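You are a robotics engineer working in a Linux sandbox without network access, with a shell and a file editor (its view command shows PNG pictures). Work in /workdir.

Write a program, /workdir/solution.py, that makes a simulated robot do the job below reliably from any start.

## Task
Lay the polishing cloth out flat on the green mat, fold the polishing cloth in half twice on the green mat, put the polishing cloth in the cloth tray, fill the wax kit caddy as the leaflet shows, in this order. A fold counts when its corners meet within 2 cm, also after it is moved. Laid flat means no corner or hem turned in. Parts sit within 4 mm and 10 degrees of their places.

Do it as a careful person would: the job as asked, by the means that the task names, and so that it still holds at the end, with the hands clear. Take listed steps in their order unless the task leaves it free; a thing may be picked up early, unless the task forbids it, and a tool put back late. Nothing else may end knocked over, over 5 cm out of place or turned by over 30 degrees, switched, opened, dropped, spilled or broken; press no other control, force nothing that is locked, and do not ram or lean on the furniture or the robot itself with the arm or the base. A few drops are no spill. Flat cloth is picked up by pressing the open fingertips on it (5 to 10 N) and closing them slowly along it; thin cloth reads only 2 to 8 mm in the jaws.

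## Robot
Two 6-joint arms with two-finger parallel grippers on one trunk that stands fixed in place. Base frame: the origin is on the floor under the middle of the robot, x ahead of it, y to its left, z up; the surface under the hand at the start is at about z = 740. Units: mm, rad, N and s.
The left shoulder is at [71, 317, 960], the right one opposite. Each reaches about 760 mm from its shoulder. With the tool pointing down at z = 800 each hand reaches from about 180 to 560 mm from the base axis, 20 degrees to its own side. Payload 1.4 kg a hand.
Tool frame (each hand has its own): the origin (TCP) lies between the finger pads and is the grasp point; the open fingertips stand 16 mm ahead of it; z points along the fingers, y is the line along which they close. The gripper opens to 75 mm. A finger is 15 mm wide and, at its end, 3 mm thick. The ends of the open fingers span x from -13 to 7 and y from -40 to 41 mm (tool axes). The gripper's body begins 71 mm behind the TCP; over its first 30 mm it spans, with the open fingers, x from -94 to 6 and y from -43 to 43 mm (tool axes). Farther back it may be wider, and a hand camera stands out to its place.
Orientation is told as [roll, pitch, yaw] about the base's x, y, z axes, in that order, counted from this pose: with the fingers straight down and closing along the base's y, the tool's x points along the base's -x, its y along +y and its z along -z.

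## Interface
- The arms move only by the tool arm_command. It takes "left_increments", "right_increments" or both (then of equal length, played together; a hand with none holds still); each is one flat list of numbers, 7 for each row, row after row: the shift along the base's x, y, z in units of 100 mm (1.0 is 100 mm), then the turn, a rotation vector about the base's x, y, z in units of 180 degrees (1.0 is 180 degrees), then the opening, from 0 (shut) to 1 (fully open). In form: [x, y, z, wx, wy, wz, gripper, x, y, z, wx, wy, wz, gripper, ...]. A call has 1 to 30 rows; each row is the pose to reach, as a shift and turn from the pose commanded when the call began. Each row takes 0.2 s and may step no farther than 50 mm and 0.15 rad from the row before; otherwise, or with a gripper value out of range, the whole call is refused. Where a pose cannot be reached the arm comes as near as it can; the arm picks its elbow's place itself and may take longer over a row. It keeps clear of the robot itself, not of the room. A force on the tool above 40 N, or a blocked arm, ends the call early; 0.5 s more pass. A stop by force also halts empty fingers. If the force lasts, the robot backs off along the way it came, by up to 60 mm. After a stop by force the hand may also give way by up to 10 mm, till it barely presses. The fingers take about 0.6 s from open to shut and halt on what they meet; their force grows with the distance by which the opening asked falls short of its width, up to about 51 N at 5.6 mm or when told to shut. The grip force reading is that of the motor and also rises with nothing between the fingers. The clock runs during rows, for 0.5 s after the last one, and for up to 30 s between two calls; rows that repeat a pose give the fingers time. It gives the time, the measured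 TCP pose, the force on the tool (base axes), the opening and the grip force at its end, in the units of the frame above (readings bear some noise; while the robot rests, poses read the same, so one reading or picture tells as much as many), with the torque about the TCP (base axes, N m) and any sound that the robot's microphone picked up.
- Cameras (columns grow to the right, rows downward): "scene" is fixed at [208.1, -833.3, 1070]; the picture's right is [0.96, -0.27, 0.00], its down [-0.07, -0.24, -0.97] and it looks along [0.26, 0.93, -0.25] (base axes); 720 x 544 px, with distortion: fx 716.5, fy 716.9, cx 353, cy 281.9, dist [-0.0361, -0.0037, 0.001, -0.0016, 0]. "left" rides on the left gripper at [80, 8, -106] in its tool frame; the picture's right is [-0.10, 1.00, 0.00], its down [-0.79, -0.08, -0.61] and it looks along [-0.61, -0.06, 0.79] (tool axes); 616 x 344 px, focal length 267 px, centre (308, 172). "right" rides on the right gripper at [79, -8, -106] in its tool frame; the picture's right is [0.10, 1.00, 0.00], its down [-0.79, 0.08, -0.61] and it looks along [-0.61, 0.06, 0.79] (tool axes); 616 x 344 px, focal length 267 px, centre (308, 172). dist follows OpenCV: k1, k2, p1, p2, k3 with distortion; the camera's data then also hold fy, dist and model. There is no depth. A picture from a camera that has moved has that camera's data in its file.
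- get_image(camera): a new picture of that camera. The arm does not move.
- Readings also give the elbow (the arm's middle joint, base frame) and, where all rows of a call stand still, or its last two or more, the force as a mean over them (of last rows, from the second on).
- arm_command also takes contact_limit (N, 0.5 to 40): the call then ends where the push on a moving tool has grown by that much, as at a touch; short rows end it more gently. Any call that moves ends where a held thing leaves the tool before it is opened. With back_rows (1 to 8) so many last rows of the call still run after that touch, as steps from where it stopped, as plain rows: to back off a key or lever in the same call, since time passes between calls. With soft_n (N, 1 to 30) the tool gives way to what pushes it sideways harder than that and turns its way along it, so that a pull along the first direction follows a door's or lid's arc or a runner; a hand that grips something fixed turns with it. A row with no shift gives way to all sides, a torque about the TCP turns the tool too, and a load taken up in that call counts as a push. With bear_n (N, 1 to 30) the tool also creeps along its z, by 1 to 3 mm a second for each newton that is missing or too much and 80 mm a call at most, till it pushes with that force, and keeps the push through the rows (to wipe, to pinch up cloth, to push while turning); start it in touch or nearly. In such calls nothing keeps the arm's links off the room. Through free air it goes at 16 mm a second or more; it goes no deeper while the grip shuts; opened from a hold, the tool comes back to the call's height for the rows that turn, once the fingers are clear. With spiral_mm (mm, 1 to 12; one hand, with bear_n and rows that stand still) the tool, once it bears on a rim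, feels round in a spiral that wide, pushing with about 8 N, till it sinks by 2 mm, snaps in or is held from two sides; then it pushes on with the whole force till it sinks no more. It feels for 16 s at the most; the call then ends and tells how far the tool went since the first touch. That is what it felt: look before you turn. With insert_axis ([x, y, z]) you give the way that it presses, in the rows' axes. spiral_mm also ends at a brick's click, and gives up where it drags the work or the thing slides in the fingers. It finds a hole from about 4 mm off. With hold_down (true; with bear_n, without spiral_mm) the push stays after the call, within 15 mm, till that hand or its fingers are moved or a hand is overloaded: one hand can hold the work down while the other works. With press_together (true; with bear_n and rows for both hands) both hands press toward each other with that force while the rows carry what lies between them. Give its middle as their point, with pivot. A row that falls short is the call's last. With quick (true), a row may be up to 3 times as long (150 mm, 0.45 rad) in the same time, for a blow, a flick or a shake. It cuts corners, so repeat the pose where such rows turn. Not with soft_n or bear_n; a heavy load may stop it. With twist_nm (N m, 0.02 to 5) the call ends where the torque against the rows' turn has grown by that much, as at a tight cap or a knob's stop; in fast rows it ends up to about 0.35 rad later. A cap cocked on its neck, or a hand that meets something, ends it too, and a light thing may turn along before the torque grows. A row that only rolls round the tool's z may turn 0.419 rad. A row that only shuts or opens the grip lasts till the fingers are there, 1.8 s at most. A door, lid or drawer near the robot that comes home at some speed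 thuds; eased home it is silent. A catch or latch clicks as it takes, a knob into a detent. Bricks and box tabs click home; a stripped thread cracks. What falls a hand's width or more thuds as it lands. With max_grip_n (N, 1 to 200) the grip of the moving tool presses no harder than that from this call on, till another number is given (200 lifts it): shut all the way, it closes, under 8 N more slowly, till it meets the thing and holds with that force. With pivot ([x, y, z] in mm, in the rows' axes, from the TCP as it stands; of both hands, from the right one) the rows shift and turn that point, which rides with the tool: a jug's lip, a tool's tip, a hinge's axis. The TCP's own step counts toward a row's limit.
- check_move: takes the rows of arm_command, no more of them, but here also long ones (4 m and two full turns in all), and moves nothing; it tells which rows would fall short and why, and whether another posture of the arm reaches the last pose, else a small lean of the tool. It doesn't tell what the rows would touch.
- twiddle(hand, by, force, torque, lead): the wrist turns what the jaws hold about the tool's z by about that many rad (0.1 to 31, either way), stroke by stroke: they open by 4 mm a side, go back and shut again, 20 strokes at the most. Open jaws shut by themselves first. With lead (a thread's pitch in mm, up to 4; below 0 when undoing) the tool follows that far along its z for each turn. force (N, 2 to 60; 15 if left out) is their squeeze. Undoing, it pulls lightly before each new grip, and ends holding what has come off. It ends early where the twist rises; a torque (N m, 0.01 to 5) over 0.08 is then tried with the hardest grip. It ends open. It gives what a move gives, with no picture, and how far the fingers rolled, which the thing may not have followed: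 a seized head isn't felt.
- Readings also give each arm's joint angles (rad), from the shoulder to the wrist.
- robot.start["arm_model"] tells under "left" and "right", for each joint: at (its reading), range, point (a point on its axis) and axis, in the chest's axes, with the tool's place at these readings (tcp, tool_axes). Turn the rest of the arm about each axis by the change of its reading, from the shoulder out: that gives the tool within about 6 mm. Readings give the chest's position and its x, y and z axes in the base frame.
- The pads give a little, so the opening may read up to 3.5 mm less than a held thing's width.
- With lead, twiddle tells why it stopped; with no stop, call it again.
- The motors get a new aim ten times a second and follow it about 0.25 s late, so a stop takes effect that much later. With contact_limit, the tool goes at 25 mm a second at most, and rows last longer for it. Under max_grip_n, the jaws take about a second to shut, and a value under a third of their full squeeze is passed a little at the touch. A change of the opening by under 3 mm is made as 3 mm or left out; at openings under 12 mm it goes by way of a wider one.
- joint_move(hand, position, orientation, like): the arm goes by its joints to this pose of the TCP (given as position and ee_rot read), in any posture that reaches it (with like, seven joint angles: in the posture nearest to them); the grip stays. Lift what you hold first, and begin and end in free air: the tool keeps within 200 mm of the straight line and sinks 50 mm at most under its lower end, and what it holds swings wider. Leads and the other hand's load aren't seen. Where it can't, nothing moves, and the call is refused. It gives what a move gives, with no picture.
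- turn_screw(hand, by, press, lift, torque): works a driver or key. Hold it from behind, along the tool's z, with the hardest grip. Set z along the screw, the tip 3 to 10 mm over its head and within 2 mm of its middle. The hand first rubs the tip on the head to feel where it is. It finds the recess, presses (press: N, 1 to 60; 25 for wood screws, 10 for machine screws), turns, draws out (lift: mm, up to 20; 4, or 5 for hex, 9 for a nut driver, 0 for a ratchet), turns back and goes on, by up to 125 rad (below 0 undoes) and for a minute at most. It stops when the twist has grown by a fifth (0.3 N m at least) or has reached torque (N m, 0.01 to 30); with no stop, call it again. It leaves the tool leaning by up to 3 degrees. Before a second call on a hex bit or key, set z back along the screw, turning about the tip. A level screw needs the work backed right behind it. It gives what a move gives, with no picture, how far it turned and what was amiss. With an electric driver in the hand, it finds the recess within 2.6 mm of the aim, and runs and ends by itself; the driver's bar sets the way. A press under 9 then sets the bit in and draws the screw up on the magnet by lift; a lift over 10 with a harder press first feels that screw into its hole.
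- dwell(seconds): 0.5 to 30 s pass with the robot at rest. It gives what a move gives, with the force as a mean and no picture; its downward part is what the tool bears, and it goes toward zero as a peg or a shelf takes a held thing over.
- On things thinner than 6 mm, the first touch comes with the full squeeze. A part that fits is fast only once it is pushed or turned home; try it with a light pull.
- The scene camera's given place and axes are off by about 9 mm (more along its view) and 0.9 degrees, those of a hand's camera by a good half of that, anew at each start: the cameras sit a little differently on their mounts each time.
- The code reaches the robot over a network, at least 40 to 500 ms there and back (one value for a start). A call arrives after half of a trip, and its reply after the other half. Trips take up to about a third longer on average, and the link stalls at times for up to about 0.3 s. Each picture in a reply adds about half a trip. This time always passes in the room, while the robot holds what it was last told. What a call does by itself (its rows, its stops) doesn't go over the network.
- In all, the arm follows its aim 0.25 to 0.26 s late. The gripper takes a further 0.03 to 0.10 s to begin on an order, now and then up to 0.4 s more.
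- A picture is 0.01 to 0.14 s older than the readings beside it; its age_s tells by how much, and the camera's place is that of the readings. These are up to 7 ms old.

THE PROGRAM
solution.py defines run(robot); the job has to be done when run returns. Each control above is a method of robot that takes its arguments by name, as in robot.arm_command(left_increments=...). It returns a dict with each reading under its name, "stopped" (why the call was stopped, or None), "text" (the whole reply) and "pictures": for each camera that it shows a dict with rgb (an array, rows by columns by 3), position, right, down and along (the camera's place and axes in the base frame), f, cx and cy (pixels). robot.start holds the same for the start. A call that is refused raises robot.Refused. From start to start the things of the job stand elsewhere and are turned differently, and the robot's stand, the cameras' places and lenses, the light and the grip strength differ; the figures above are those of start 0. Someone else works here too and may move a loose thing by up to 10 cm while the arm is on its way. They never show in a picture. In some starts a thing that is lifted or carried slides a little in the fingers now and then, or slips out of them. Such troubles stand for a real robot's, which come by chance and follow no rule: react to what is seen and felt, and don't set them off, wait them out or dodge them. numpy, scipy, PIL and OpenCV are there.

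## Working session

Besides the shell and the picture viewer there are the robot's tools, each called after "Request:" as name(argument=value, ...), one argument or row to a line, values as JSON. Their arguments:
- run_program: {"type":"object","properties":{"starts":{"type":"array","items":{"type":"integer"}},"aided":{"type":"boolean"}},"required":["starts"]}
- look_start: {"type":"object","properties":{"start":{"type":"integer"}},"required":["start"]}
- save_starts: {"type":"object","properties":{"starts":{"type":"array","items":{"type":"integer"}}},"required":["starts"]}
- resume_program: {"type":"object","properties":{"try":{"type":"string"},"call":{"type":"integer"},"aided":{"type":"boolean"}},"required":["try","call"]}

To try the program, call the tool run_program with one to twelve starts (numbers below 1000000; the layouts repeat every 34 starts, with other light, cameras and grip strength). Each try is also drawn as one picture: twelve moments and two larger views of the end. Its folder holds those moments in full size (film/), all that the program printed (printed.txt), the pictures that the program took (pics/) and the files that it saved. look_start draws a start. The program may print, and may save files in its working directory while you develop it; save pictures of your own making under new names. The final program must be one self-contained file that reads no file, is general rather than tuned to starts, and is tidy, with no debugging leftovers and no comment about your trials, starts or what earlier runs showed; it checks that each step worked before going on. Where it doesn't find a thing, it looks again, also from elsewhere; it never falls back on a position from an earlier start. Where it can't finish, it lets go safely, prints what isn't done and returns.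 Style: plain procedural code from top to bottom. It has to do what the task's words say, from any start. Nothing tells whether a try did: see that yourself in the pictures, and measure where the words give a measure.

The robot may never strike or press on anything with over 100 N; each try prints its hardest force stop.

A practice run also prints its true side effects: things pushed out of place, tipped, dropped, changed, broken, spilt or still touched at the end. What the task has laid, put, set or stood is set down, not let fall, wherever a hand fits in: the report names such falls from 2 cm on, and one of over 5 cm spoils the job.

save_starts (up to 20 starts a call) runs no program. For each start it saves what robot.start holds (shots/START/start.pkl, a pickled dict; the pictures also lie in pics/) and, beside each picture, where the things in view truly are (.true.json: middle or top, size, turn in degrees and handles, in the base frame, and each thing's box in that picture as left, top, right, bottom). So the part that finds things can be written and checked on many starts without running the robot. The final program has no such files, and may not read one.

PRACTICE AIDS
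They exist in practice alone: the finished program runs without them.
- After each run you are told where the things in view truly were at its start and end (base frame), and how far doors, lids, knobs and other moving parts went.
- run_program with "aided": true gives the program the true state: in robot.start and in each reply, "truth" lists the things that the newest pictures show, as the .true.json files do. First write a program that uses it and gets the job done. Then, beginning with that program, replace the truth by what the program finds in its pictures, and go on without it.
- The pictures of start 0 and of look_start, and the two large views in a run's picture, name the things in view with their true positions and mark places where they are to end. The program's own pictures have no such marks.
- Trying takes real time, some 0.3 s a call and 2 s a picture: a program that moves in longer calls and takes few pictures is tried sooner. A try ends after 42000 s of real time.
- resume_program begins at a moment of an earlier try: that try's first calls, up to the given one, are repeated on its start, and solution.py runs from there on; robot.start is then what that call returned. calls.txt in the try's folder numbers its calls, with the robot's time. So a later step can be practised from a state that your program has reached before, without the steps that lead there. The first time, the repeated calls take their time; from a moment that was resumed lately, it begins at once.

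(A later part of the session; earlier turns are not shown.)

```bash
cd /workdir && cat src/p8_kit.py; cat src/x_dev.py; cat dev/e20.py; cat dev/e21.py; cat dev/e18.py
```

```text
# ---------------------------------------------------------------- filling the caddy

GRIP_POINT = np.array([-2.0, 0.0, 8.0])
HOVER, LIFT = 60.0, 54.0


def onto(first, second):
    """The least turn that takes one direction to another."""
    return spun(unit(np.cross(first, second)) * np.arccos(np.clip(first @ second, -1, 1)))


def grip_costs(name, positions, axes, moves, least):
    """What it costs to hold these poses, each drawn back along the tool, raised and opened as the moves say."""
    cost = np.zeros(len(axes))
    for back, rise, opening in moves:
        q = motor_angles("left", positions - back * axes[..., 2] + rise * UP, axes)
        spare, gap = slack(q), np.full(len(q), -99.0)
        usable = (spare > 0) & np.isfinite(cost)
        gap[usable] = clearance("left", q[usable], opening, (name,))
        cost += np.where(gap > least, (np.maximum(16 - gap, 0) / 5) ** 2 + 4 * np.maximum(3 - gap, 0) + (np.maximum(0.12 - spare, 0) / 0.1) ** 2, np.inf)
    return cost + np.nan_to_num(q[:, 4] ** 2 + 0.2 * q[:, 5] ** 2)


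def loose_opening(name):
    return max(KIT[name]["grip"][1], 24) + 9.0


def best_seat(name, foot, axis):
    """How to set a part into its hole when its foot and axis lie so in the tool's frame.

    Gives the cost, the tool's axes, and how deep the hand can take the foot between the other parts.
    """
    level = tool_turn(0.0, np.arctan2(-axis[0], -axis[2]))
    axes, options = turn(2, np.arange(0, 360, 7.5) * DEG) @ onto(level @ axis, UP) @ level, []
    for short in (0.0, 8.0, 15.0):
        cost = grip_costs(name, at_height(hole_of(name), HOLE_FLOOR) - axes @ foot, axes,
                          [(0, rise, loose_opening(name)) for rise in (short, (short + LIFT) / 2, LIFT)], -5)
        options.append((cost.min() + 0.6 * short, axes[np.argmin(cost)], HOLE_FLOOR + short))
        if cost.min() < 5:
            break
    return min(options, key=lambda option: option[0])


def best_grip(name):
    """The pose in which to take a part so that it can also be set into its hole; or None."""
    part, (height, width, _) = state["parts"][name], KIT[name]["grip"]
    options, opening = [], min(width + 22, FULL_OPENING)
    moves = (0, 0, opening), (HOVER / 2, 0, opening), (HOVER, 0, opening), (0, LIFT, width)
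    for least in (2, -10):
        for tilt in np.arange(-35, 81, 7) * DEG:
            axes = onto(UP, part["axis"]) @ tool_turn(np.arange(0, 360, 10) * DEG, tilt)
            positions = part["foot"] + height * part["axis"] - axes @ GRIP_POINT
            cost, axis = grip_costs(name, positions, axes, moves, least), tool_turn(0.0, tilt)[2]
            if np.isfinite(cost.min()):
                total = cost.min() + best_seat(name, GRIP_POINT - height * axis, axis)[0] + ((tilt - 8 * DEG) / (20 * DEG)) ** 2
                options.append((total, positions[np.argmin(cost)], axes[np.argmin(cost)]))
        total, position, axes = min(options, key=lambda option: option[0], default=(np.inf, None, None))
        log("GRIP", name, "cost %.1f" % total, None if axes is None else ("tilt", int(np.arcsin(-axes[:, 0] @ part["axis"]) / DEG), "clear", int(clearance("left", motor_angles("left", position, axes), width + 22, (name,)))))  #DEV
        if np.isfinite(total):
            return position, axes
    return None


def in_jaws(name):
    return abs(jaw_width("left") - KIT[name]["grip"][1]) < 8


def take_part(name):
    """Go over a part, look where it is now, grip it and lift it. Gives its foot and axis in the tool's frame; or None."""
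    height, width, force = KIT[name]["grip"]
    opening = min(width + 22, FULL_OPENING)
    for _ in range(3):
        grip, part = best_grip(name), state["parts"][name]
        if grip is None or not travel("left", motor_angles("left", grip[0] - HOVER * grip[1][:, 2], grip[1]), opening):
            return None
        foot, axis, match = fit_part([look("left")], name, part["foot"], part["axis"], 6 * np.eye(3)[:2], free_turns(part["axis"], 0.06))
        log("SEEN", name, "match %.2f" % match, "shift", foot - part["foot"])  #DEV
        if match < 0.45:
            return None
        note_part(name, foot, axis)
        if length(foot - part["foot"]) < 7:
            break
    axes = onto(part["axis"], axis) @ grip[1]
    position = foot + height * axis - axes @ GRIP_POINT
    slide("left", position - 25 * axes[:, 2], axes, 18)
    slide("left", position, axes, 10)
    settle(["left"])
    reached, reached_axes = tool_pose("left")
    held_foot, held_axis = (foot - reached) @ reached_axes * (1, 0, 1), axis @ reached_axes
    play({}, {"left": 0.0}, rest=5, max_grip_n=force)
    log("GRIPPED", name, "width", jaw_width("left"), "force", state["reading"]["left_grip_force"], "off", (reached - position) @ axes)  #DEV
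    state["load"]["left"] = KIT[name]["weight"], held_foot + 0.45 * height * held_axis
    if in_jaws(name) and slide("left", position + LIFT * (axis if axis[2] > 0.7 else UP), axes, 14) and in_jaws(name):
        return see_held(look("left"), name, held_foot, held_axis)
    state["load"].clear()
    play({}, {"left": opening}, rest=2)
    slide("left", goal_pose("left")[0] - HOVER * axes[:, 2] * (goal_pose("left")[0][2] < position[2] + 20))
    return None


def held_points(name, foot, axis):
    """Points on a held part, in the tool's frame."""
    rim = at_height(heading(np.arange(8) * np.pi / 4), 0) @ onto(UP, axis).T
    radius, top = max(band[0] for band in KIT[name]["bands"]), KIT[name]["grip"][0]
    return np.vstack([foot + height * axis + radius * rim for height in np.arange(0, top, 25)] + [foot])


def see_held(view, name, foot, axis):
    """How a held part lies in the tool's frame now, for it may have slid in the fingers."""
    tool = view["axes"] @ camera_pose("left", np.zeros(3), np.eye(3))[1].T
    position, ahead = view["place"] - camera_pose("left", np.zeros(3), tool)[0], np.cross((0, 1, 0), axis)
    if "pad" in name:  # The fingers squeeze a pad out of round, so the rays are stretched by as much.
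        stretch = np.eye(3) + np.clip(22 / max(view["opening"], 1) - 1, 0, 0.5) * np.outer(tool[:, 1], tool[:, 1])
        view = dict(view, place=position + stretch @ (view["place"] - position), axes=stretch @ view["axes"], shares=colour_shares(view))

    def fit(along, scale):
        seen_foot, seen_axis, match = fit_part([view], name, position + tool @ foot, tool @ axis,
                                               np.array([along * axis, 2 * scale * ahead, (0, 1, 0)]) @ tool.T,
                                               np.array([(0, 3 * scale, 0), ahead]) @ tool.T * DEG)
        log("HELD", name, "match %.2f" % match, "foot shift", (seen_foot - position) @ tool - foot, "along %.1f" % (((seen_foot - position) @ tool - foot) @ axis), "turn", np.cross(axis, seen_axis @ tool) / DEG)  #DEV
        return (seen_foot - position) @ tool, seen_axis @ tool, match

    for scale in (1, 3):
        seen = fit(3 * scale, scale)
        if seen[2] > 0.55:
            if "pad" not in name or length(seen[0] - foot) > 6:
                foot, axis, _ = seen if abs((seen[0] - foot) @ axis) > 5 else fit(0.1, scale)
            break
    note_part(name, position + tool @ foot, tool @ axis)
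    return foot, axis


def foot_place(foot):
    position, axes = tool_pose("left")
    return position + axes @ foot


def leant_rows(axes, foot, spots, leans):
    """Postures that hold a part's foot at these spots while its top leans by these level vectors."""
    turned = spun(np.cross(UP, at_height(leans, 0))) @ axes
    return motor_angles("left", spots - turned @ foot, turned)


def best_lean(name, axes, foot, axis, tried):
    """Which way, and how far, a part can lean over its hole; ways that have been tried are avoided."""
    ways, shares = combinations(np.arange(24) * 15 * DEG, np.array([1, 0.75, 0.5, 0.3]))
    leans = np.clip(3.8 / KIT[name]["hole"][2], 11 * DEG, 20 * DEG) * shares[:, None] * heading(ways)
    q = leant_rows(axes, foot, at_height(hole_of(name), CADDY_TOP - 4), np.vstack([leans, [0, 0]]))
    position, tool = true_pose("left", q)
    load = position[:, None] + held_points(name, foot, axis) @ np.swapaxes(tool, 1, 2)
    gap = np.fmin(clearance("left", q, KIT[name]["grip"][1], (name,)), room_distance(load, (name, "caddy")).min(1))
    cost = 4 * (1 - shares) + np.maximum(min(6, gap[-1]) - gap[:-1], 0) + 100 * (slack(q[:-1]) < 0.025) + 0.5 * np.abs(heading(ways) @ axes[:2, 0])
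    return leans[np.argmin(cost + sum(1.5 * np.maximum(heading(ways) @ unit(lean) + 0.3, 0) for lean in tried))]


def sink_part(name, axes, foot, lean, lowest):
    """Dip the low edge of a leaning part into its hole, slide it to the wall, set it upright and lower it.

    The arm only pushes lightly, so that the hole can guide the foot. Tells whether it has come down.
    """
    hole, way = hole_of(name), unit(lean)

    def follow(stops, counts, trim):
        """Each stop gives the foot's shift along and across the lean, its height, the share of the lean, and the push forward and down."""
        along, aside, z, share, forward, down = between(np.array(stops, float), np.interp(np.arange(sum(counts)) + 1, np.cumsum((0,) + counts), np.arange(len(stops)))).T
        q = leant_rows(axes, foot, at_height(hole + np.outer(along, way) + np.outer(aside, across(way)), z), np.outer(share, lean))
        done = not np.isnan(q).any() and play({"left": q + trim + yielding("left", q, at_height(np.outer(forward, way), -down), foot)})
        log("SINK", name, "foot", to_local("caddy", foot_place(foot)) - KIT[name]["hole"][:2], "z %.1f" % foot_place(foot)[2], "lean", lean / DEG)  #DEV
        return done

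    over = (-4.5, 0, CADDY_TOP + KIT[name]["hole"][2] * length(lean) + 6, 1, 0, 0)
    if not follow([(0, 0, HOLE_FLOOR + LIFT, 0, 0, 0), over], (5,), 0):
        return False
    trim, entered = 0.7 * (state["goal"]["left"] - read_angles("left")), (0, 0, CADDY_TOP - 7, 0, 0, 1.6)
    touch = CADDY_TOP - 1
    stops = [over, (-4.5, 0, touch, 1, 0, 0), (-4.5, 0, touch, 1, 0, 1.3), (-4.5, 3, touch, 1, 0, 1.3), (-4, -3, touch, 1, 0, 1.3),
             (-3, 0, touch, 1, 0.4, 1.3), (3, 0, touch - 2, 1, 1.1, 1.3), (2, 0, touch - 4, 0, 0.6, 1.3), entered]
    if not follow(stops, (3, 1, 1, 2, 1, 4, 5, 2), trim) or foot_place(foot)[2] > CADDY_TOP - 5:
        return False
    down = (0, 0, lowest, 0, 0, 1.5 * (lowest == HOLE_FLOOR))
    if follow([entered, down], (4,), trim) and foot_place(foot)[2] > lowest + 4:
        follow([down] + [(0, 0, lowest, share, 0, 2.0) for share in (0.3, -0.3, 0)], (2, 3, 2), trim)
    return foot_place(foot)[2] < max(CADDY_TOP - 11, lowest + 3)


def release_part(name, position, axes):
    """Stop pushing, open the fingers as far as there is room, and draw the hand up to a pose."""
    q, loose = read_angles("left"), loose_opening(name)
    opening = max([loose] + [width for width in (loose + 5, loose + 10) if clearance("left", q, width, (name,)) > 3])
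    state["load"].clear()
    play({"left": q}, {"left": [0.0, opening]}, rest=3)
    rows = line_rows("left", q, goal_pose("left")[0] + 24 * UP, goal_pose("left")[1], 12)
    play({"left": np.vstack([rows, line_rows("left", rows[-1], position, axes, 15)])})


def balance_brush(view, axes, grip):
    """Bring the point at which the brush is held right over its hole, so that it stays upright on its narrow foot."""
    register_on_caddy(view)
    log("BALANCE off", to_local("caddy", foot_place(grip)) - KIT[BRUSH]["hole"][:2], "z", foot_place(grip)[2], "turn", turn_between(axes, tool_pose("left")[1]) / DEG)  #DEV
    over = at_height(hole_of(BRUSH), foot_place(grip)[2] - 0.5)
    play({"left": np.linspace(read_angles("left"), motor_angles("left", over - axes @ grip, axes), 4)[1:]})
    settle(["left"], 1.0, 3)
    log("BALANCE then", to_local("caddy", foot_place(grip)) - KIT[BRUSH]["hole"][:2], "z", foot_place(grip)[2], "turn", turn_between(axes, tool_pose("left")[1]) / DEG)  #DEV
    look("left")  #DEV


def seat_part(name, foot, axis):
    """Carry a held part over its hole, look at both, set it in and let go; if it won't go in, it is still held.

    The camera tells least well how far ahead the foot is, so further tries search along that line.
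    """
    trusted, tried = False, []
    for _ in range(10):
        cost, axes, lowest = best_seat(name, foot, axis)
        over = leant_rows(axes, foot, at_height(hole_of(name), HOLE_FLOOR + LIFT), np.zeros(2))
        if not np.isfinite(cost) or not travel("left", over, 0.0, (name,), 30, held_points(name, foot, axis)) or not in_jaws(name):
            return False
        view = look("left")
        foot, seen_axis = see_held(view, name, foot, axis)
        axes, axis = onto(axes @ seen_axis, UP) @ axes, seen_axis
        if not register_on_caddy(view) and not trusted:
            trusted = look_for_caddy(name, foot, axis)
            continue
        guess = foot + (0, -7, 7, 0, -14, 14)[len(tried) % 6] * np.cross((0, 1, 0), axis)
        tried.append(best_lean(name, axes, guess, axis, tried))
        above = at_height(hole_of(name), HOLE_FLOOR + LIFT) - axes @ guess
        if sink_part(name, axes, guess, tried[-1], lowest):
            state["seated"].append(name)
            view = look("left")
            low = foot_place(see_held(view, name, foot, axis)[0] + guess - foot)
            log("LOW", name, low[:2] - hole_of(name), low[2])  #DEV
            if low[2] < max(CADDY_TOP - 6, lowest + 4) and length(low[:2] - hole_of(name)) < 14:
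                if name == BRUSH:
                    balance_brush(view, axes, foot + KIT[name]["grip"][0] * axis)
                release_part(name, above, axes)
                note_caddy()
                return True
            state["seated"].remove(name)
        if not in_jaws(name):
            return False
        slide("left", above, axes, 12)
    return False


def stand_aside(name, foot, axis):
    """Stand a held part on a free spot of the table and let go of it."""
    spots = table_grid((-120, 0), (241, 601), 60).reshape(-1, 2)
    spots = at_height(from_local("mat", spots), np.where(np.all(np.abs(spots) < MAT_HALF, 1), MAT_Z, TABLE_Z))
    spots = spots[room_distance(spots + 20 * UP, (name,)) > 45]
    level = tool_turn(0.0, np.arctan2(-axis[0], -axis[2]))
    for spot in sorted(spots, key=lambda spot: length(spot - foot_place(foot))):
        axes = turn(2, np.arange(0, 360, 15) * DEG) @ onto(level @ axis, UP) @ level
        cost = grip_costs(name, spot - axes @ foot, axes, [(0, rise, loose_opening(name)) for rise in (0, 50)], 8)
        axes = axes[np.argmin(cost)]
        if np.isfinite(cost.min()) and travel("left", leant_rows(axes, foot, spot + 50 * UP, np.zeros(2)), 0.0, (name,), 30,
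                                              held_points(name, foot, axis)):
            slide("left", spot - 2 * UP - axes @ foot, axes, 8)
            release_part(name, spot + 50 * UP - axes @ foot, axes)
            note_part(name, spot)
            return
    raise GiveUp("the %s could not be set down" % name)


def look_for_caddy(name, foot, axis):
    """Look at the caddy from high up, with a part in the hand, and search for it if it has been moved."""
    views, points = [], at_height(from_local("caddy", box_corners(CADDY_HALF, CADDY_TOP)[:, :2]), CADDY_TOP)
    state["floor"] = 1030.0
    for wish in ((-150, 0, 400), (-80, 120, 400), (-80, -120, 400)):
        q = viewpoint("left", points, points.mean(0) + wish, jaw_width("left"), (name,))
        if q is not None and travel("left", q, 0.0, (name,), 30, held_points(name, foot, axis)):
            views.append(look("left"))
            see_held(views[-1], name, foot, axis)
            if register_on_caddy(views[-1]) or find_caddy(views):
                return True
    return False


def is_seated(name):
    """Whether pictures, from where the hand is and if in doubt from the sides, show a part upright on the floor of its hole.

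    If not, the part no longer counts as seated, and its place is known only if it is the brush and has merely toppled.
    """
    views = []
    for wish in (None, (-190, 0, 280), (-60, 190, 280), (-60, -190, 280)):
        floor = at_height(hole_of(name), HOLE_FLOOR)
        state["floor"] = 930.0
        view = look("left") if wish is None else look_from("left", floor + box_corners((50, 50), 850) - TABLE_Z * UP, floor + wish, FULL_OPENING)
        if register_on_caddy(view) or wish is None or find_caddy([view]):
            floor, views = at_height(hole_of(name), HOLE_FLOOR), views[-1:] + [view]
            for shown in (views, views[1:]):
                foot, _, match = fit_part(shown, name, floor, UP, np.diag([1.5, 1.5, 6.0]))
                log("SEATED", name, "match %.2f" % match, "off", foot - floor)  #DEV
                if match > 0.45 and length(foot[:2] - floor[:2]) < 6 and abs(foot[2] - floor[2]) < 7:
                    return True
            if name == BRUSH and len(views) > 1 and find_leaning_brush(views):
                break
    else:
        del state["parts"][name]
    state["seated"].remove(name)
    return False


def put_in(name):
    """Set one part into its hole. If it is not where it was, it is searched for again."""
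    near = from_local("mat", KIT_MIDDLE)
    for _ in range(7):
        if name not in state["parts"] and survey_kit([name], False, near, np.array([150, 150]), True):
            if survey_kit([name], False, from_local("mat", KIT_MIDDLE), KIT_HALF, True):
                continue
        near, held = state["parts"][name]["foot"][:2], take_part(name)
        log("TAKEN", name, held is not None)  #DEV
        if held is not None and seat_part(name, *held):
            if is_seated(name):
                return
            near = hole_of(name)
        elif held is not None and in_jaws(name):
            stand_aside(name, *see_held(look("left"), name, *held))
        else:
            log("FAILED", name, state.pop("stopped", None), jaw_width("left"))  #DEV
            state["load"].clear()
            del state["parts"][name]
            near = (near + goal_pose("left")[0][:2]) / 2
    raise GiveUp("the %s is not in the caddy" % name)


def fill_caddy():
    """Set the parts into their holes in the leaflet's order; the brush is looked at again at the end, as it topples easily."""
    park("right")
    for name in KIT:
        put_in(name)
    if not is_seated(BRUSH):
        put_in(BRUSH)
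def dump(name="views"):
    keep = [{k: v for k, v in view.items() if k not in ("soft", "shares", "rgb", "free")} for view in state["pictures"]]
    pickle.dump({"views": keep, **{k: v for k, v in state.items() if k not in ("robot", "pictures", "reading")}, "reading": {k: v for k, v in state["reading"].items() if k != "pictures"}}, open(name + ".pkl", "wb"))


def truth(name, cam="scene"):
    r = state["robot"].get_image(camera=cam)
    for t in r.get("truth", []):
        if t["name"] == name:
            return t


def layout():
    if "layout" in state:
        return state["layout"]
    things = {t["name"]: t for t in state["robot"].start["truth"]}
    return min(LAYOUTS, key=lambda s: sum(length(np.array(things[k]["centre"][:2]) - v) for k, v in LAYOUTS[s].items() if k in things))


def from_true(xy):
    return from_local("mat", np.asarray(xy, float)[..., :2] - LAYOUTS[layout()]["cloth tray"] - (0, 355))


def true_room():
    x, y, yaw = errors_of("mat")
    state["parts"] = {}
    for name in KIT:
        note_part(name, at_height(from_true(LAYOUTS[layout()][name]), 744 if "brush" in name else 740))
    state["fixtures"]["tray"] = (at_height(from_local("mat", (0, -355)), 754), turn(2, yaw), np.array([128, 113, 14.0]))
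    state["fixtures"]["leaflet"] = (np.array([x + 228 + 65 + 40, y - 30, 872 - 20]), turn(1, 0.46), np.array([45, 260, 150.0]))


def cloth_truth(tag="", cams=("scene", "right", "left")):
    t = None
    for cam in cams:
        t = t or truth("polishing cloth", cam)
    if t is None:
        return None
    c = np.array(t["own_corners"])
    log("TRUTH", tag, np.c_[c[:, :2] - LAYOUTS[layout()]["cloth tray"] - (0, 355), c[:, 2] - 743].astype(int).tolist(), "open", t["lies_open"], "top", t["top_z"] - 743, "sides", length(c - np.roll(c, -1, 0)).round(), "diag", length(c[:2] - c[2:]).round())
    state.setdefault("truths", []).append((len(state["pictures"]), tag, t))
    return t




def watched():
    things = {t["name"]: t for t in state.get("truth", [])}
    if "wax kit caddy" in things:
        state["true caddy"] = things["wax kit caddy"]
    if BRUSH in things and "true caddy" in state:
        c, b = state["true caddy"], things[BRUSH]
        local = (np.array(b["centre"][:2]) - c["centre"][:2]) @ turn(2, c["yaw"] * DEG)[:2, :2]
        local = min((local, -local), key=lambda v: length(v - (88, 30))) - (88, 30)
        if length(local) < 40:
            return "BRUSH", local.round(1).tolist(), b["foot_top_z"], "tilt", b["tilt"]
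    return ""
def attempt(name, step, *arguments):
    try:
        done = step(*arguments)
    except GiveUp as e:
        log("TROUBLE", e)
        done = False
    let_go()
    log("DONE", name, done)
    return done


def params(k):
    state.update({"topple": 0, "back": 13, "bite": 6.0, "lean": -0.05, "drag": 16.0, "rise": 24.0, "stretch": 2.0, "release": 20.0, "stow height": 10.0, "stow lift": 80, "smooth": 20.0,
                  "deeper": 27.0, "narrow": 34.0, "regrip height": 7.0, "finish": ((75, 32), (48, 12), (0, 9))})


STARTS = []


def spread():
    t = state.get("truths") and state["truths"][-1][2]
    c = np.array(t["own_corners"]) if t else np.zeros((4, 3))
    log("TRUTH spread", length(c[:, None] - c).max())
    return length(c[:, None] - c).max()


def run(robot):
    resume(robot)
    try:
        params(0)
        way = mat_way(-140 * DEG)
        attempt("fold2", fold_crosswise, state["outline"], way)
        outline, tips = survey_cloth()
        if spread() < 40 and draw_even():
            if spread() < 28:
                attempt("stow", stow)
                cloth_truth("end")
                spread()
    except Exception as e:
        import traceback
        log("GIVEUP", traceback.format_exc())
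    finally:
        dump()
def run(robot):
    wake(robot)
    try:
        views = calibrate()
        state["fixtures"]["heap"] = (at_height(errors_of("mat"), 775), np.eye(3), np.array([110, 130, 35.0]))
        survey_room(views)
        for name, part in state["parts"].items():
            log("FOUND", name, part["foot"][:2] - from_true(LAYOUTS[layout()][name]))
        fill_caddy()
        park("left")
    except GiveUp as e:
        log("GIVEUP", e)
        print(e)
    except Exception:
        import traceback
        log("CRASH", traceback.format_exc())
    finally:
        dump()


STARTS = [0, 12, 2, 4, 5, 8, 9, 11, 13, 17, 19, 26]


def params(k):
    state.update({"pace": (2, 1)[k // 2 % 2], "finish": (((0, 42), (4, 26), (26, 3)), ((0, 57), (10, 39), (45, 4)))[k % 2], "spread": 12, "topple": k // 6,
                  "back": (0, 11, 0)[k % 3],
                  "stages": (((4, 0, 5.0), (4, 0, 8.0), (25, 40, 9.0)), ((4, 0, 7.0), (4, 0, 10.0), (25, 40, 10.0)), ((25, 45, 7.0), (25, 45, 10.0), (8, 60, 10.0)))[k % 3],
                  "scoops": (((8, 0, 8.0, 0), (12, 0, 8.0, 0)), ((30, 24, 5.0, 0), (8, 0, 8.0, 0)))[k % 4 == 3], "stow lift": 85})


def attempt(name, step, *arguments):
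    try:
        done = step(*arguments)
    except GiveUp as e:
        log("TROUBLE", e)
        done = False
    let_go()
    log("DONE", name, done)
    return done


def late(seconds):
    return time.time() - state["t0"] > seconds


def run(robot):
    wake(robot)
    try:
        calibrate()
        true_room()
        state["floor"] = 870
        params(STARTS.index(layout()))
        log("layout", layout(), "PARAMS", [state[key] for key in ("pace", "finish", "spread", "topple", "back", "stages", "scoops", "stow lift")])
        for n in range(4):
            state["detail"] = 0
            if attempt("chain", open_up, *survey_cloth()) or late(1500):
                break
        outline, tips = survey_cloth()
        for n in range(2):
            if lies_flat(outline) or area_of(outline) < 0.6 * LONG * SHORT or late(3000):
                break
            log("DEPTH", depth_of(outline))
            attempt("p", pull_taut, outline)
            outline, tips = survey_cloth()
        log("FLAT" if lies_flat(outline) else "NOT FLAT")
        if area_of(outline) > 0.8 * LONG * SHORT and not late(3300):
            place, way = strip_place()
            attempt("fold1", fold_lengthwise, outline, place, way)
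            outline, tips = survey_cloth()
            lies_flat(outline)
            if area_of(outline) > 0.65 * LONG * SHORT:
                return
            attempt("fold2", fold_crosswise, outline, way)
            outline, tips = survey_cloth()
            lies_flat(outline)
            if area_of(outline) > 0.36 * LONG * SHORT or "fold way" not in state or late(4300):
                return
            attempt("stow", stow, outline)
            spot = at_height(from_local("mat", (0, -355)), MAT_Z)
            look_from("right", spot + 130 * np.array([[1, 1, 0], [1, -1, 0], [-1, 1, 0], [-1, -1, 0]]), spot + (-30, 0, 300), FULL_OPENING)["tag"] = "tray"
            cloth_truth("end", ("right", "scene"))
    except Exception as e:
        import traceback
        log("GIVEUP", traceback.format_exc())
    finally:
        dump()
```

```bash
cd /workdir && cat src/p7_kit_sight.py
```

```text
# ---------------------------------------------------------------- seeing the wax kit, the tray and the leaflet

# Tones are log red/green, log green/blue and log brightness, counted from those of the table's wood.
PALETTE = {"wood": [(0, 0, 0), (0, 0, -0.5)], "brown": [(0.14, 0.09, -0.25), (0.15, 0.08, -1.05)],
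           "grey": [(-0.15, -0.31, -0.8), (-0.11, -0.25, -0.25), (-0.07, -0.2, -1.2)], "white": [(-0.17, -0.32, 0.3)],
           "green": [(-0.31, -0.26, -0.46)], "teal": [(-0.55, -0.2, -0.4), (-0.3, -0.02, -0.4)],
           "red": [(0.85, -0.16, -0.5), (0.52, -0.1, -0.5)], "pink": [(0.62, -0.5, -0.64), (0.36, -0.38, -0.7)],
           "purple": [(0.33, -1.17, -0.45), (0.22, -0.85, -0.4)], "yellow": [(0.02, 0.36, 0), (0.1, 0.72, -0.6)],
           "blue": [(-0.47, -0.69, -0.2)], "orange": [(0.4, 0.31, -0.28), (0.33, 0.1, -0.1)]}

# The parts in the leaflet's order. hole: x, y and radius in the caddy; grip: the height, width and force with which it
# is held; weight in N; bands: radius, lower and upper end and colour of each cylinder, the most telling one first.
KIT = {
    "polish bottle": {"hole": (-80.0, 30.0, 22.0), "grip": (109, 24, 40), "weight": 1.6,
                      "bands": [(21, 22, 88, "red"), (16, 88, 97, "red"), (12, 97, 115, "grey"), (21, 0, 22, "red")]},
    "glass rinse bottle": {"hole": (-20.0, 30.0, 20.0), "grip": (104, 24, 40), "weight": 1.2,
                           "bands": [(19, 22, 84, "teal"), (15, 84, 93, "teal"), (12, 93, 110, "white"), (19, 0, 22, "teal")]},
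    "tire gel bottle": {"hole": (38.0, 30.0, 18.0), "grip": (95, 24, 40), "weight": 0.9,
                        "bands": [(12, 85, 100, "yellow"), (17, 22, 77, "grey"), (14, 77, 85, "grey"), (17, 0, 22, "grey")]},
    "detailing brush": {"hole": (88.0, 30.0, 10.2), "grip": (115, 24, 40), "weight": 0.2,
                        "bands": [(9, 26, 55, "purple"), (8.4, 55, 80, "purple"), (9.2, 80, 100, "purple"), (12, 100, 125, None),
                                  (9, 0, 26, "purple")]},
    "car wax tin": {"hole": (-74.0, -28.0, 28.0), "grip": (42, 56, 30), "weight": 0.8,
                    "bands": [(27, 0, 36, "yellow"), (28, 36, 46, "yellow")]},
    "buffing pad": {"hole": (4.0, -28.0, 24.0), "grip": (48, 21, 20), "weight": 0.1,
                    "bands": [(23, 0, 26, "grey"), (22.5, 26, 30, "grey"), (11, 30, 55, "grey")]},
    "waxing pad": {"hole": (76.0, -28.0, 24.0), "grip": (48, 21, 20), "weight": 0.1,
                   "bands": [(23, 0, 26, "pink"), (22.5, 26, 30, "grey"), (11, 30, 55, "grey")]}}
BRUSH = "detailing brush"
SEARCH_ORDER = ("polish bottle", "glass rinse bottle", BRUSH, "car wax tin", "tire gel bottle", "waxing pad", "buffing pad")
CADDY_HALF, CADDY_TOP, HOLE_FLOOR, STAND_FLOOR = np.array([115.0, 66.0]), 770.0, 748.0, 744.0
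TABLE_FRONT, TABLE_LEFT = -195.0, 675.0  # How far from the mat's middle a part can stand on the table.
KIT_MIDDLE, KIT_HALF = np.array([65.0, 380.0]), np.array([240.0, 260.0])  # The table beside the mat.
TRAY_HALF, TRAY_TOP = np.array([128.0, 113.0]), 768.0


def colour_shares(view):
    """How well each pixel matches each colour of the palette, from 0 to 1."""
    if "shares" not in view:
        red, green, blue = np.moveaxis(np.log(view["soft"]), -1, 0)
        tones = np.dstack([red - green, green - blue, np.log(view["soft"].mean(-1))])
        spots, wood = tones[::4, ::4][view["free"][::4, ::4] > 0], state["wood"][view["hand"]]
        for reach in (0.12, 0.08, 0.06):
            near = length(spots[:, :2] - wood[:2]) < reach
            wood = np.median(spots[near], 0) if near.mean() > 0.08 else wood
        state["wood"][view["hand"]] = 0.8 * state["wood"][view["hand"]] + 0.2 * wood
        weights = np.array([1, 1, 0.2], np.float32)
        tones = ((tones - wood) * weights).astype(np.float32)
        distances = np.array([np.min([length(tones - np.float32(tone) * weights) for tone in PALETTE[colour]], 0) for colour in PALETTE])
        shares = np.exp((distances.min(0) - distances) / 0.025)
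        warm, sunny, bright = np.moveaxis(tones / weights, -1, 0)
        view["shares"] = shares = dict(zip(PALETTE, shares / shares.sum(0)), dark=np.clip(-1.9 - bright / 0.3, 0, 1))
        gleam = np.clip((sunny - warm + 0.6 * np.minimum(bright, 0.25) - 0.11) / 0.06, 0, 1) * np.clip(bright / 0.05, 0, 1) * (warm > -0.12)
        shares["yellow"] = np.maximum(shares["yellow"], gleam)
    return view["shares"]


def best_fit(score, spread, rounds=9, count=60):
    """The numbers near zero that score best: random trials, drawn ever closer round the best ones."""
    random, middle, root = np.random.default_rng(0), np.zeros(len(spread)), np.diag(spread)
    for _ in range(rounds):
        trials = middle + random.normal(size=(count, len(spread))) @ root.T
        good = trials[np.argsort(-score(trials))[:count // 5]]
        root = np.linalg.cholesky((good - middle).T @ (good - middle) / len(good) + 0.1 * root @ root.T)
        middle = good.mean(0)
    return middle


def colour_peaks(views, colour, z, radius, count):
    """The places at a height where the pictures show most of a colour."""
    cell, middle = 4.0, errors_of("mat")[:2]
    grid = table_grid(middle - (300, 600), middle + (520, 760), cell)
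    points, total, number = at_height(grid, z), 0.0, 0.5
    for view in views:
        seen = sees(view, points)
        total, number = total + seen * sample(colour_shares(view)[colour], np.clip(project(view, points), -9, 9999)), number + seen
    blurred = [cv2.GaussianBlur(np.float32(total / number), (0, 0), size * radius / cell) for size in (0.5, 1.2)]
    score = (blurred[0] - blurred[1]) * (to_local("mat", grid)[..., 0] > TABLE_FRONT) * (to_local("mat", grid)[..., 1] < TABLE_LEFT)
    peaks = np.argwhere((score == cv2.dilate(score, np.ones((9, 9)))) & (score > 0.01))
    return grid[tuple(peaks[np.argsort(-score[tuple(peaks.T)])[:count]].T)]


def box_corners(half, top):
    return np.array(list(itertools.product((-half[0], half[0]), (-half[1], half[1]), (TABLE_Z, top))))


def find_solid(views, colours, corners, places, yaws):
    """Place and turn of a convex thing of these colours, searched from some places and turns on; or None."""
    maps = [np.float32((2 * sum(colour_shares(view)[colour] for colour in colours) - 0.8) * view["free"])[::2, ::2] for view in views]

    def cover(poses):
        total, area = np.zeros(len(poses)), np.zeros(len(poses))
        points = at_height(poses, 0)[:, None] + corners @ np.swapaxes(turn(2, poses[:, 2]), 1, 2)
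        for view, values in zip(views, maps):
            depth = (points - view["place"]) @ view["axes"][:, 2]
            for index, pixels in enumerate(project(view, points) / 2):
                if depth[index].min() > 40:
                    mask = cv2.fillConvexPoly(np.zeros(values.shape, np.uint8), cv2.convexHull(np.int32(pixels * 16)), 1, shift=4)
                    pixel_area = (2 * depth[index].mean() / view["f"]) ** 2
                    total[index] += pixel_area * cv2.mean(values, mask)[0] * cv2.countNonZero(mask)
                    area[index] += pixel_area * cv2.countNonZero(mask & view["free"][::2, ::2])
        return total, area

    size, starts = length(corners[:, :2]).max(), np.array([(*xy, yaw + errors_of("mat")[2]) for xy in places for yaw in yaws])
    if not len(starts):
        return None
    start = starts[np.argmax(cover(starts)[0])]
    pose = start + best_fit(lambda changes: cover(start + changes)[0], (size / 6, size / 6, 10 * DEG), 9, 40)
    total, area = cover(pose[None])
    log("   solid", colours, to_local("mat", pose), "yaw %.1f" % (pose[2] / DEG), "match %.2f" % (total / area)[0], "area %.2f" % (area[0] / size ** 2))  #DEV
    return pose if total > 0.45 * area and area > 1.5 * size ** 2 else None


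def find_tray(views):
    pose = find_solid(views, ["blue"], box_corners(TRAY_HALF, TRAY_TOP), colour_peaks(views, "blue", TRAY_TOP, 90, 3), np.arange(-30, 31, 15) * DEG)
    if pose is not None:
        state["fixtures"]["tray"] = (at_height(pose, (TABLE_Z + TRAY_TOP) / 2), turn(2, pose[2]), np.r_[TRAY_HALF, (TRAY_TOP - TABLE_Z) / 2])
    return pose is not None


def find_leaflet(views):
    """The leaflet leans back on a prop; both are kept as boards that the arms stay clear of."""
    corners = np.array([(x, y, z) for y in (-210, 210) for x, z in ((-96, TABLE_Z), (34, 1005), (96, TABLE_Z))])
    pose = find_solid(views, ["white", "grey"], corners, from_local("mat", table_grid((300, -150), (451, 201), 50).reshape(-1, 2)), np.array([-15, 0, 15]) * DEG)
    if pose is not None:
        for name, low in (("leaflet", corners[0]), ("prop", corners[2])):
            edge = corners[1] - low
            state["fixtures"][name] = (at_height(pose, 0) + turn(2, pose[2]) @ ((low + edge / 2) * (1, 0, 1)),
                                       turn(2, pose[2]) @ turn(1, np.arctan2(edge[0], edge[2])), np.array([5, 214, length(edge) / 2 + 4]))
    return pose is not None


def under_leaflet(point):
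    """Whether a point lies under the leaflet or behind it, where its drawings of the parts seem to be."""
    centre, axes, half = state["fixtures"]["leaflet"]
    return abs((point - centre) @ axes[:, 1]) < half[1] and (at_height(point, TABLE_Z) - centre) @ axes[:, 0] > -12


def bands_of(name):
    """The bands of a part, without what is sunk into the caddy."""
    sunk = CADDY_TOP - HOLE_FLOOR if name in state["seated"] else 0
    return [(radius, max(low, sunk), high, colour) for radius, low, high, colour in KIT[name]["bands"] if high > sunk]


def band_gaps(place, ways, name, feet, axes):
    """For each pose of a part and each ray: how far the ray passes outside of the part, and the band that it meets first."""
    radius, low, high = np.float32([band[:3] for band in bands_of(name)]).T[:, :, None, None]
    origin, ways, axes = np.float32(place - feet), np.float32(ways), np.float32(axes)
    height, rise = np.sum(origin * axes, 1, keepdims=True), axes @ ways.T + 1e-6
    flat = np.maximum(1 - rise ** 2, 1e-5)
    closest = (height * rise - origin @ ways.T) / flat
    miss = np.maximum(np.sum(origin ** 2, 1, keepdims=True) - height ** 2 - flat * closest ** 2, 0)
    first, last = np.minimum((low - height) / rise, (high - height) / rise), np.maximum((low - height) / rise, (high - height) / rise)
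    gaps = np.sqrt(miss + flat * (np.clip(closest, first, last) - closest) ** 2) - radius
    entry = np.where(gaps < 0, np.maximum(first, closest - np.sqrt(np.maximum(radius ** 2 - miss, 0) / flat)), np.inf)
    return gaps.min(0), entry.argmin(0)


def behind_parts(view, ways, ignore=()):
    """Whether these rays meet a known part."""
    hidden = np.zeros(len(ways), bool)
    for name, part in state["parts"].items():
        if name not in ignore:
            hidden |= band_gaps(view["place"], ways, name, part["foot"][None], part["axis"][None])[0][0] < 2.5
    return hidden


def part_patch(view, name, foot, axis, margin, most):
    """Rays through the pixels round a part, what each of them tells for each band, and the area that each stands for."""
    pixels = table_grid((0, 0), view["free"].shape[::-1], 1)
    coarse = band_gaps(view["place"], unit(rays(view, pixels[::4, ::4])).reshape(-1, 3), name, foot[None], axis[None])[0]
    depth = (foot + 40 * axis - view["place"]) @ view["axes"][:, 2]
    near = cv2.resize(np.uint8(coarse < margin).reshape(pixels[::4, ::4].shape[:2]), None, fx=4, fy=4, interpolation=cv2.INTER_NEAREST)
    stride = max(1, int(np.sqrt(near.sum() / most) + 0.5))
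    column, row = pixels[::stride, ::stride][(near & view["free"])[::stride, ::stride] * (depth > 30) > 0].T
    ways, shares = unit(rays(view, np.c_[column, row])), {colour: share[row, column] for colour, share in colour_shares(view).items()}
    pale = shares["grey"] + shares["white"]
    shares.update(grey=np.maximum(pale - 0.5 * shares["white"], shares["dark"] * (shares["wood"] + shares["yellow"])), white=pale,
                  red=shares["red"] + shares["pink"], pink=shares["pink"] + 0.5 * shares["red"])
    lettered = "bottle" in name or "tin" in name
    votes = np.array([0 * pale if colour is None else np.maximum(2 * shares[colour], 0.95 * lettered * pale) - 1
                      for _, _, _, colour in bands_of(name)])
    if foot[2] < HOLE_FLOOR + 3 and bands_of(name)[-1][1] == 0:
        votes[-1] = np.maximum(votes[-1], 0)  # On the table, a bottle's foot mirrors the wood, and the brush's is in a hole.
    free = ~behind_parts(view, ways, (name,))
    return view["place"], ways[free], votes[:, free], (stride * depth / view["f"]) ** 2


def fit_part(views, name, foot, axis, shifts, turns=(), most=1500, pivot=None):
    """The pose near a guess at which a part fits the pictures best, and how well, from -1 to 1.

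    shifts and turns are the vectors by which the guess may be off; it turns about the part's grip, or about the pivot's height.
    """
    shifts, turns, pivot = np.reshape(shifts, (-1, 3)), np.reshape(turns, (-1, 3)), pivot or KIT[name]["grip"][0]
    patches = [part_patch(view, name, foot, axis, 8 + 2 * length(shifts).max() + 150 * length(turns).max(initial=0), most) for view in views]
    patches = [patch for patch in patches if len(patch[1])]

    def poses(numbers):
        axes = spun(numbers[:, len(shifts):] @ turns) @ axis
        return foot + numbers[:, :len(shifts)] @ shifts + pivot * (axis - axes), axes

    def score(numbers):
        total = -2.0 * np.sum(numbers ** 2, 1)
        for place, ways, votes, area in patches:
            gaps, bands = band_gaps(place, ways, name, *poses(numbers))
            total += area * np.sum((gaps < 0) * votes[bands, np.arange(len(ways))], 1)
        return total

    feet, axes = poses(best_fit(score, np.ones(len(shifts) + len(turns)), 5 + len(shifts) + len(turns), 20 + 10 * len(shifts))[None])
    whole, own, halo = np.zeros(2), np.zeros(2), np.zeros(2)
    telling = np.array([band[3] == bands_of(name)[0][3] for band in bands_of(name)])
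    for place, ways, votes, area in patches:
        gaps, bands = (result[0] for result in band_gaps(place, ways, name, feet, axes))
        inside, ring = (gaps < 0) * votes[bands, np.arange(len(ways))], (gaps > 3) & (gaps < 8)
        whole += area * np.sum([inside, np.abs(inside)], 1)
        own += area * np.sum([inside, np.abs(inside)] * telling[bands], 1)
        halo += area * np.sum([ring & (votes[0] > 0.6), ring], 1)
    match = min(whole[0] / (whole[1] + 150), own[0] / (own[1] + 50) + 0.3 + (bands_of(name)[0][3] == "grey")) - halo[0] / (halo[1] + 1)
    return feet[0], axes[0], match


def note_part(name, foot, axis=UP):
    state["parts"][name] = {"foot": foot, "axis": axis}
    if name == BRUSH and foot[2] == STAND_FLOOR:
        state["fixtures"]["stand"] = (at_height(foot, TABLE_Z + 15), np.eye(3), np.array([32, 32, 15.0]))


def astray_poses(views, name):
    """Guesses for a part that has fallen: on the caddy, in its hole, jammed in its mouth, or lying."""
    radius, low, high, colour = KIT[name]["bands"][0]
    middle, widest = (low + high) / 2, max(band[0] for band in KIT[name]["bands"])
    poses = [(at_height(xy, CADDY_TOP), UP) for xy in colour_peaks(views, colour, CADDY_TOP + middle, radius, 4)
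             if box_distance(at_height(xy, CADDY_TOP), state["fixtures"]["caddy"]) < 5]
    ways = at_height(heading(np.arange(6) * np.pi / 3), 0)
    poses += [(at_height(hole_of(name), HOLE_FLOOR), UP)]
    poses += [(at_height(hole_of(name), CADDY_TOP - 8), unit(UP + 0.35 * way)) for way in ways if name != BRUSH]
    for rest in (TABLE_Z, CADDY_TOP - 5):
        poses += [(at_height(xy, rest + widest) - middle * way, way) for xy in colour_peaks(views, colour, rest + widest, radius, 3) for way in ways
                  if (box_distance(at_height(xy, CADDY_TOP), state["fixtures"]["caddy"]) < 5) == (rest > TABLE_Z)]
    return poses


def free_turns(axis, angle):
    """The turns by which the guess of a part that does not stand upright may be off."""
    sideways = unit(np.cross(UP, axis))
    return [] if axis[2] == 1 else [angle * np.cross(axis, sideways), angle * sideways * max(axis[2], 0.3)]


def find_leaning_brush(views):
    """The brush's foot is so narrow that it can topple in its hole. Tells whether the pictures show it so."""
    fits = [fit_part(views, BRUSH, at_height(hole_of(BRUSH), HOLE_FLOOR + 8) - 8 * axis, axis, 1.5 * np.eye(3)[:2], free_turns(axis, 0.07), 500, 8)
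            for axis in unit(UP + 0.47 * at_height(heading(np.arange(10) * np.pi / 5), 0))]
    foot, axis, match = max(fits, key=lambda fit: fit[2] - (fit[1][2] < np.cos(33 * DEG)))
    log("   leaning brush", "match %.2f" % match, "lean %.1f" % (np.arccos(axis[2]) / DEG), to_local("caddy", foot + 62.5 * axis) - KIT[BRUSH]["hole"][:2])  #DEV
    if match > 0.45 and np.cos(33 * DEG) < axis[2] < np.cos(10 * DEG):
        note_part(BRUSH, foot, axis)
        return True
    return False


def find_part(views, name, fallen=False):
    """Search the pictures for a part that stands on the table, or that may have fallen. A doubtful find is kept as a hint."""
    radius, low, high, colour = KIT[name]["bands"][0]
    rest, middle = STAND_FLOOR if name == BRUSH else TABLE_Z, (low + high) / 2
    state["parts"].pop(name, None)
    if name == BRUSH and fallen and find_leaning_brush(views):
        return True
    if name == "buffing pad" and "waxing pad" not in state["parts"]:
        return False  # From above the pads look alike, so the pink one has to be known first.
    poses = [(at_height(xy, rest), UP) for xy in colour_peaks(views, colour, rest + middle, radius, 8 if colour == "grey" else 4)]
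    fits = [fit_part(views, name, foot, axis, 12 * np.eye(3)[:2], free_turns(axis, 0.25), 400)
            for foot, axis in poses + (astray_poses(views, name) if fallen else [])]
    fits = [(match - 0.05 * (axis[2] < 1), foot, axis) for foot, axis, match in fits if not under_leaflet(foot + middle * axis)
            and all(part_distance(foot + middle * axis, other, part["foot"], part["axis"]) > 5 for other, part in state["parts"].items())]
    log("   part", name, [(round(float(match), 2), to_local("mat", foot).round().tolist(), int(foot[2]), round(float(axis[2]), 2)) for match, foot, axis in sorted(fits, key=lambda fit: -fit[0])[:3]])  #DEV
    match, foot, axis = max(fits, key=lambda fit: fit[0], default=(-1, None, None))
    if match > 0.45:
        note_part(name, foot, axis)
    elif match > -0.3:
        state["hints"][name] = foot[:2]
    return match > 0.45


def caddy_outline(view):
    """Points on the holes' rims and on the caddy's outline as the view has it, each with a point on its lighter side."""
    points, lighter = [], []
    for x, y, radius in (part["hole"] for part in KIT.values()):
        out = heading(np.linspace(0, 2 * np.pi, int(1.2 * radius) + 6, endpoint=False))
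        points.append(at_height((x, y) + radius * out, CADDY_TOP))
        lighter.append(out)
    for out in heading(np.arange(4) * np.pi / 2):
        reach, width = np.abs(out) @ CADDY_HALF, np.abs(across(out)) @ CADDY_HALF
        side = reach * out + np.arange(6 - width, width - 5, 7.0)[:, None] * across(out)
        points.append(at_height(side, TABLE_Z if to_local("caddy", view["place"]) @ out > reach else CADDY_TOP))
        lighter.append(np.tile(out, (len(side), 1)))
    points, lighter = np.vstack(points), np.vstack(lighter)
    return [at_height(from_local("caddy", points[:, :2] + shift), points[:, 2]) for shift in (0, lighter)]


def caddy_edges(view, reach):
    """The caddy's outline points for which the picture has an edge within reach, that edge's pixels and normals, and their share."""
    points, beside = caddy_outline(view)
    shown = sees(view, points) & ~behind_parts(view, unit(points - view["place"]))
    points, beside = points[shown], beside[shown]
    pixels = project(view, points)
    along = unit(project(view, points + np.cross(UP, beside - points)) - pixels)
    normals = across(along) * np.sign(np.sum(across(along) * (project(view, beside) - pixels), 1))[:, None]
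    steps = np.arange(-reach - 1, reach + 1.01, 0.25)
    shade = np.log(sample(view["soft"], pixels[:, None] + steps[:, None] * normals[:, None]).sum(-1))
    rise = shade[:, 8:] - shade[:, :-8]
    pixels = pixels + steps[4:-4][np.argmax(rise - 0.004 * np.abs(steps[4:-4]), 1)][:, None] * normals
    brown = np.maximum(*[sample(colour_shares(view)["brown"], pixels + step * normals) for step in (-2.5, 2.5)])
    found = (rise.max(1) > 0.1) & (brown > 0.5)
    return points[found], pixels[found], normals[found], found.sum() / max(len(found), 60)


def register_on_caddy(view, least=0.43, reach=6):
    """Correct a picture's camera and the caddy's place by the caddy's edges. Tells whether they are where they were expected."""
    kept = state["estimate"].copy(), state["doubt"].copy(), view["place"], view["axes"]
    for reach, gates in ((reach, (reach, reach / 2)), (2.5, (2.5, 1.2))):
        points, pixels, normals, _ = caddy_edges(view, reach)
        local = at_height(to_local("caddy", points), points[:, 2])
        state["estimate"], state["doubt"], view["place"], view["axes"] = kept[0].copy(), kept[1].copy(), *kept[2:]
        points = at_height(from_local("caddy", local[:, :2]), local[:, 2])
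        if not register(view, "caddy", lambda moved: np.sum((project(moved, points) - pixels) * normals, 1), (8, *gates)):
            break
    else:
        log("    caddy share %.2f" % caddy_edges(view, 1)[3])  #DEV
        if caddy_edges(view, 1)[3] > least:
            note_caddy()
            return True
    state["estimate"], state["doubt"], view["place"], view["axes"] = kept
    return False


def hole_of(name):
    return from_local("caddy", KIT[name]["hole"][:2])


def note_caddy():
    state["fixtures"]["caddy"] = (at_height(errors_of("caddy"), (TABLE_Z + CADDY_TOP) / 2), turn(2, errors_of("caddy")[2]),
                                  np.r_[CADDY_HALF, (CADDY_TOP - TABLE_Z) / 2])
    for name in state["seated"]:
        note_part(name, at_height(hole_of(name), HOLE_FLOOR))


def find_caddy(views):
    """Search the pictures for the caddy; its holes tell which way round it stands."""
    pose = find_solid(views, ["brown"], box_corners(CADDY_HALF, CADDY_TOP), colour_peaks(views, "brown", CADDY_TOP, 66, 6), np.arange(0, 180, 15) * DEG)
    if pose is None:
        return False
    tried = []
    for view, yaw in itertools.product(views, (0, np.pi)):
        place_target("caddy", pose + (0, 0, yaw), (5, 5, 2 * DEG))
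        note_caddy()
        tried.append((len(caddy_edges(view, 3)[0]), yaw, view))
    for _, yaw, view in sorted(tried, key=lambda trial: -trial[0])[:4]:
        place_target("caddy", pose + (0, 0, yaw), (5, 5, 2 * DEG))
        note_caddy()
        if register_on_caddy(view, 0.6):
            return True
    return False


def survey_kit(names, caddy, middle, half, fallen=False):
    """Look over a patch of the table till these parts, and the caddy if asked for, are found. Gives what is still missing."""
    points = middle + table_grid(-half, half + 1, 40).reshape(-1, 2)
    views, shown, missing = [], np.zeros(len(points)), [name for name in SEARCH_ORDER if name in names] + ["caddy"] * caddy
    state["floor"], state["hints"] = 960.0, {}
    for number in range(11):
        hinted = [name for name in missing if name in state["hints"] and number % 2]
        if hinted:
            hint = state["hints"].pop(hinted[number // 2 % len(hinted)])
            wanted, places = hint + table_grid((-30, -30), (31, 31), 30).reshape(-1, 2), hint + 230 * heading(np.arange(7) * 0.9)
            wish = at_height(places[np.argsort(np.abs(length(places - SHOULDER["left"][:2]) - 330))[number // 2 % 3]], 1060)
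        else:
            wanted = points[shown == shown.min()]
            wanted = wanted[length(wanted - wanted[np.argmax(length(wanted - middle))]) < 380]
            wish = at_height(wanted.mean(0) + 110 * heading(np.pi + 2.4 * (number // 3)), 1170)
        views = views[-4:] + [look_from("left", np.vstack([at_height(wanted, z) for z in (TABLE_Z, 840)]), wish, FULL_OPENING)]
        register_on_mat(views[-1])
        shown += (sees(views[-1], at_height(points, TABLE_Z)) & sees(views[-1], at_height(points, 840))) + 0.3 * (length(points[:, None] - wanted).min(1) == 0)
        if np.mean(shown >= 1) > 0.85 or number >= 3:
            missing = [name for name in missing if not (find_caddy(views) if name == "caddy" else find_part(views, name, fallen))]
            missing = [name for name in missing if name not in hinted or not find_part(views[-1:], name, fallen)]
        if not missing:
            break
    return missing


def survey_room(views):
    """Find the leaflet, the tray and the kit, so that the arms can keep clear of them."""
    behind = at_height(from_local("mat", table_grid((250, -250), (351, 251), 100).reshape(-1, 2)), 870)
    for back in (0, 80, 160):
        if find_leaflet(views):
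            break
        views.append(look_from(near_hand(), behind, mat_points()[8] + (-100 - back, 0, 420), FULL_OPENING))
    else:
        raise GiveUp("the leaflet was not found")
    survey_tray()
    park("right")
    missing = survey_kit(KIT, True, from_local("mat", KIT_MIDDLE), KIT_HALF)
    log("MISSING", missing)  #DEV


def survey_tray():
    views, middle = [], at_height(from_local("mat", (0, -355)), TRAY_TOP)
    for reach, back in ((140, 60), (200, 130), (260, 0)):
        views.append(look_from("right", middle + box_corners((reach, reach), TRAY_TOP) * (1, 1, 0), middle + (-back, 0, 420), FULL_OPENING))
        register_on_mat(views[-1])
        if find_tray(views):
            return
    raise GiveUp("the cloth tray was not found")
```

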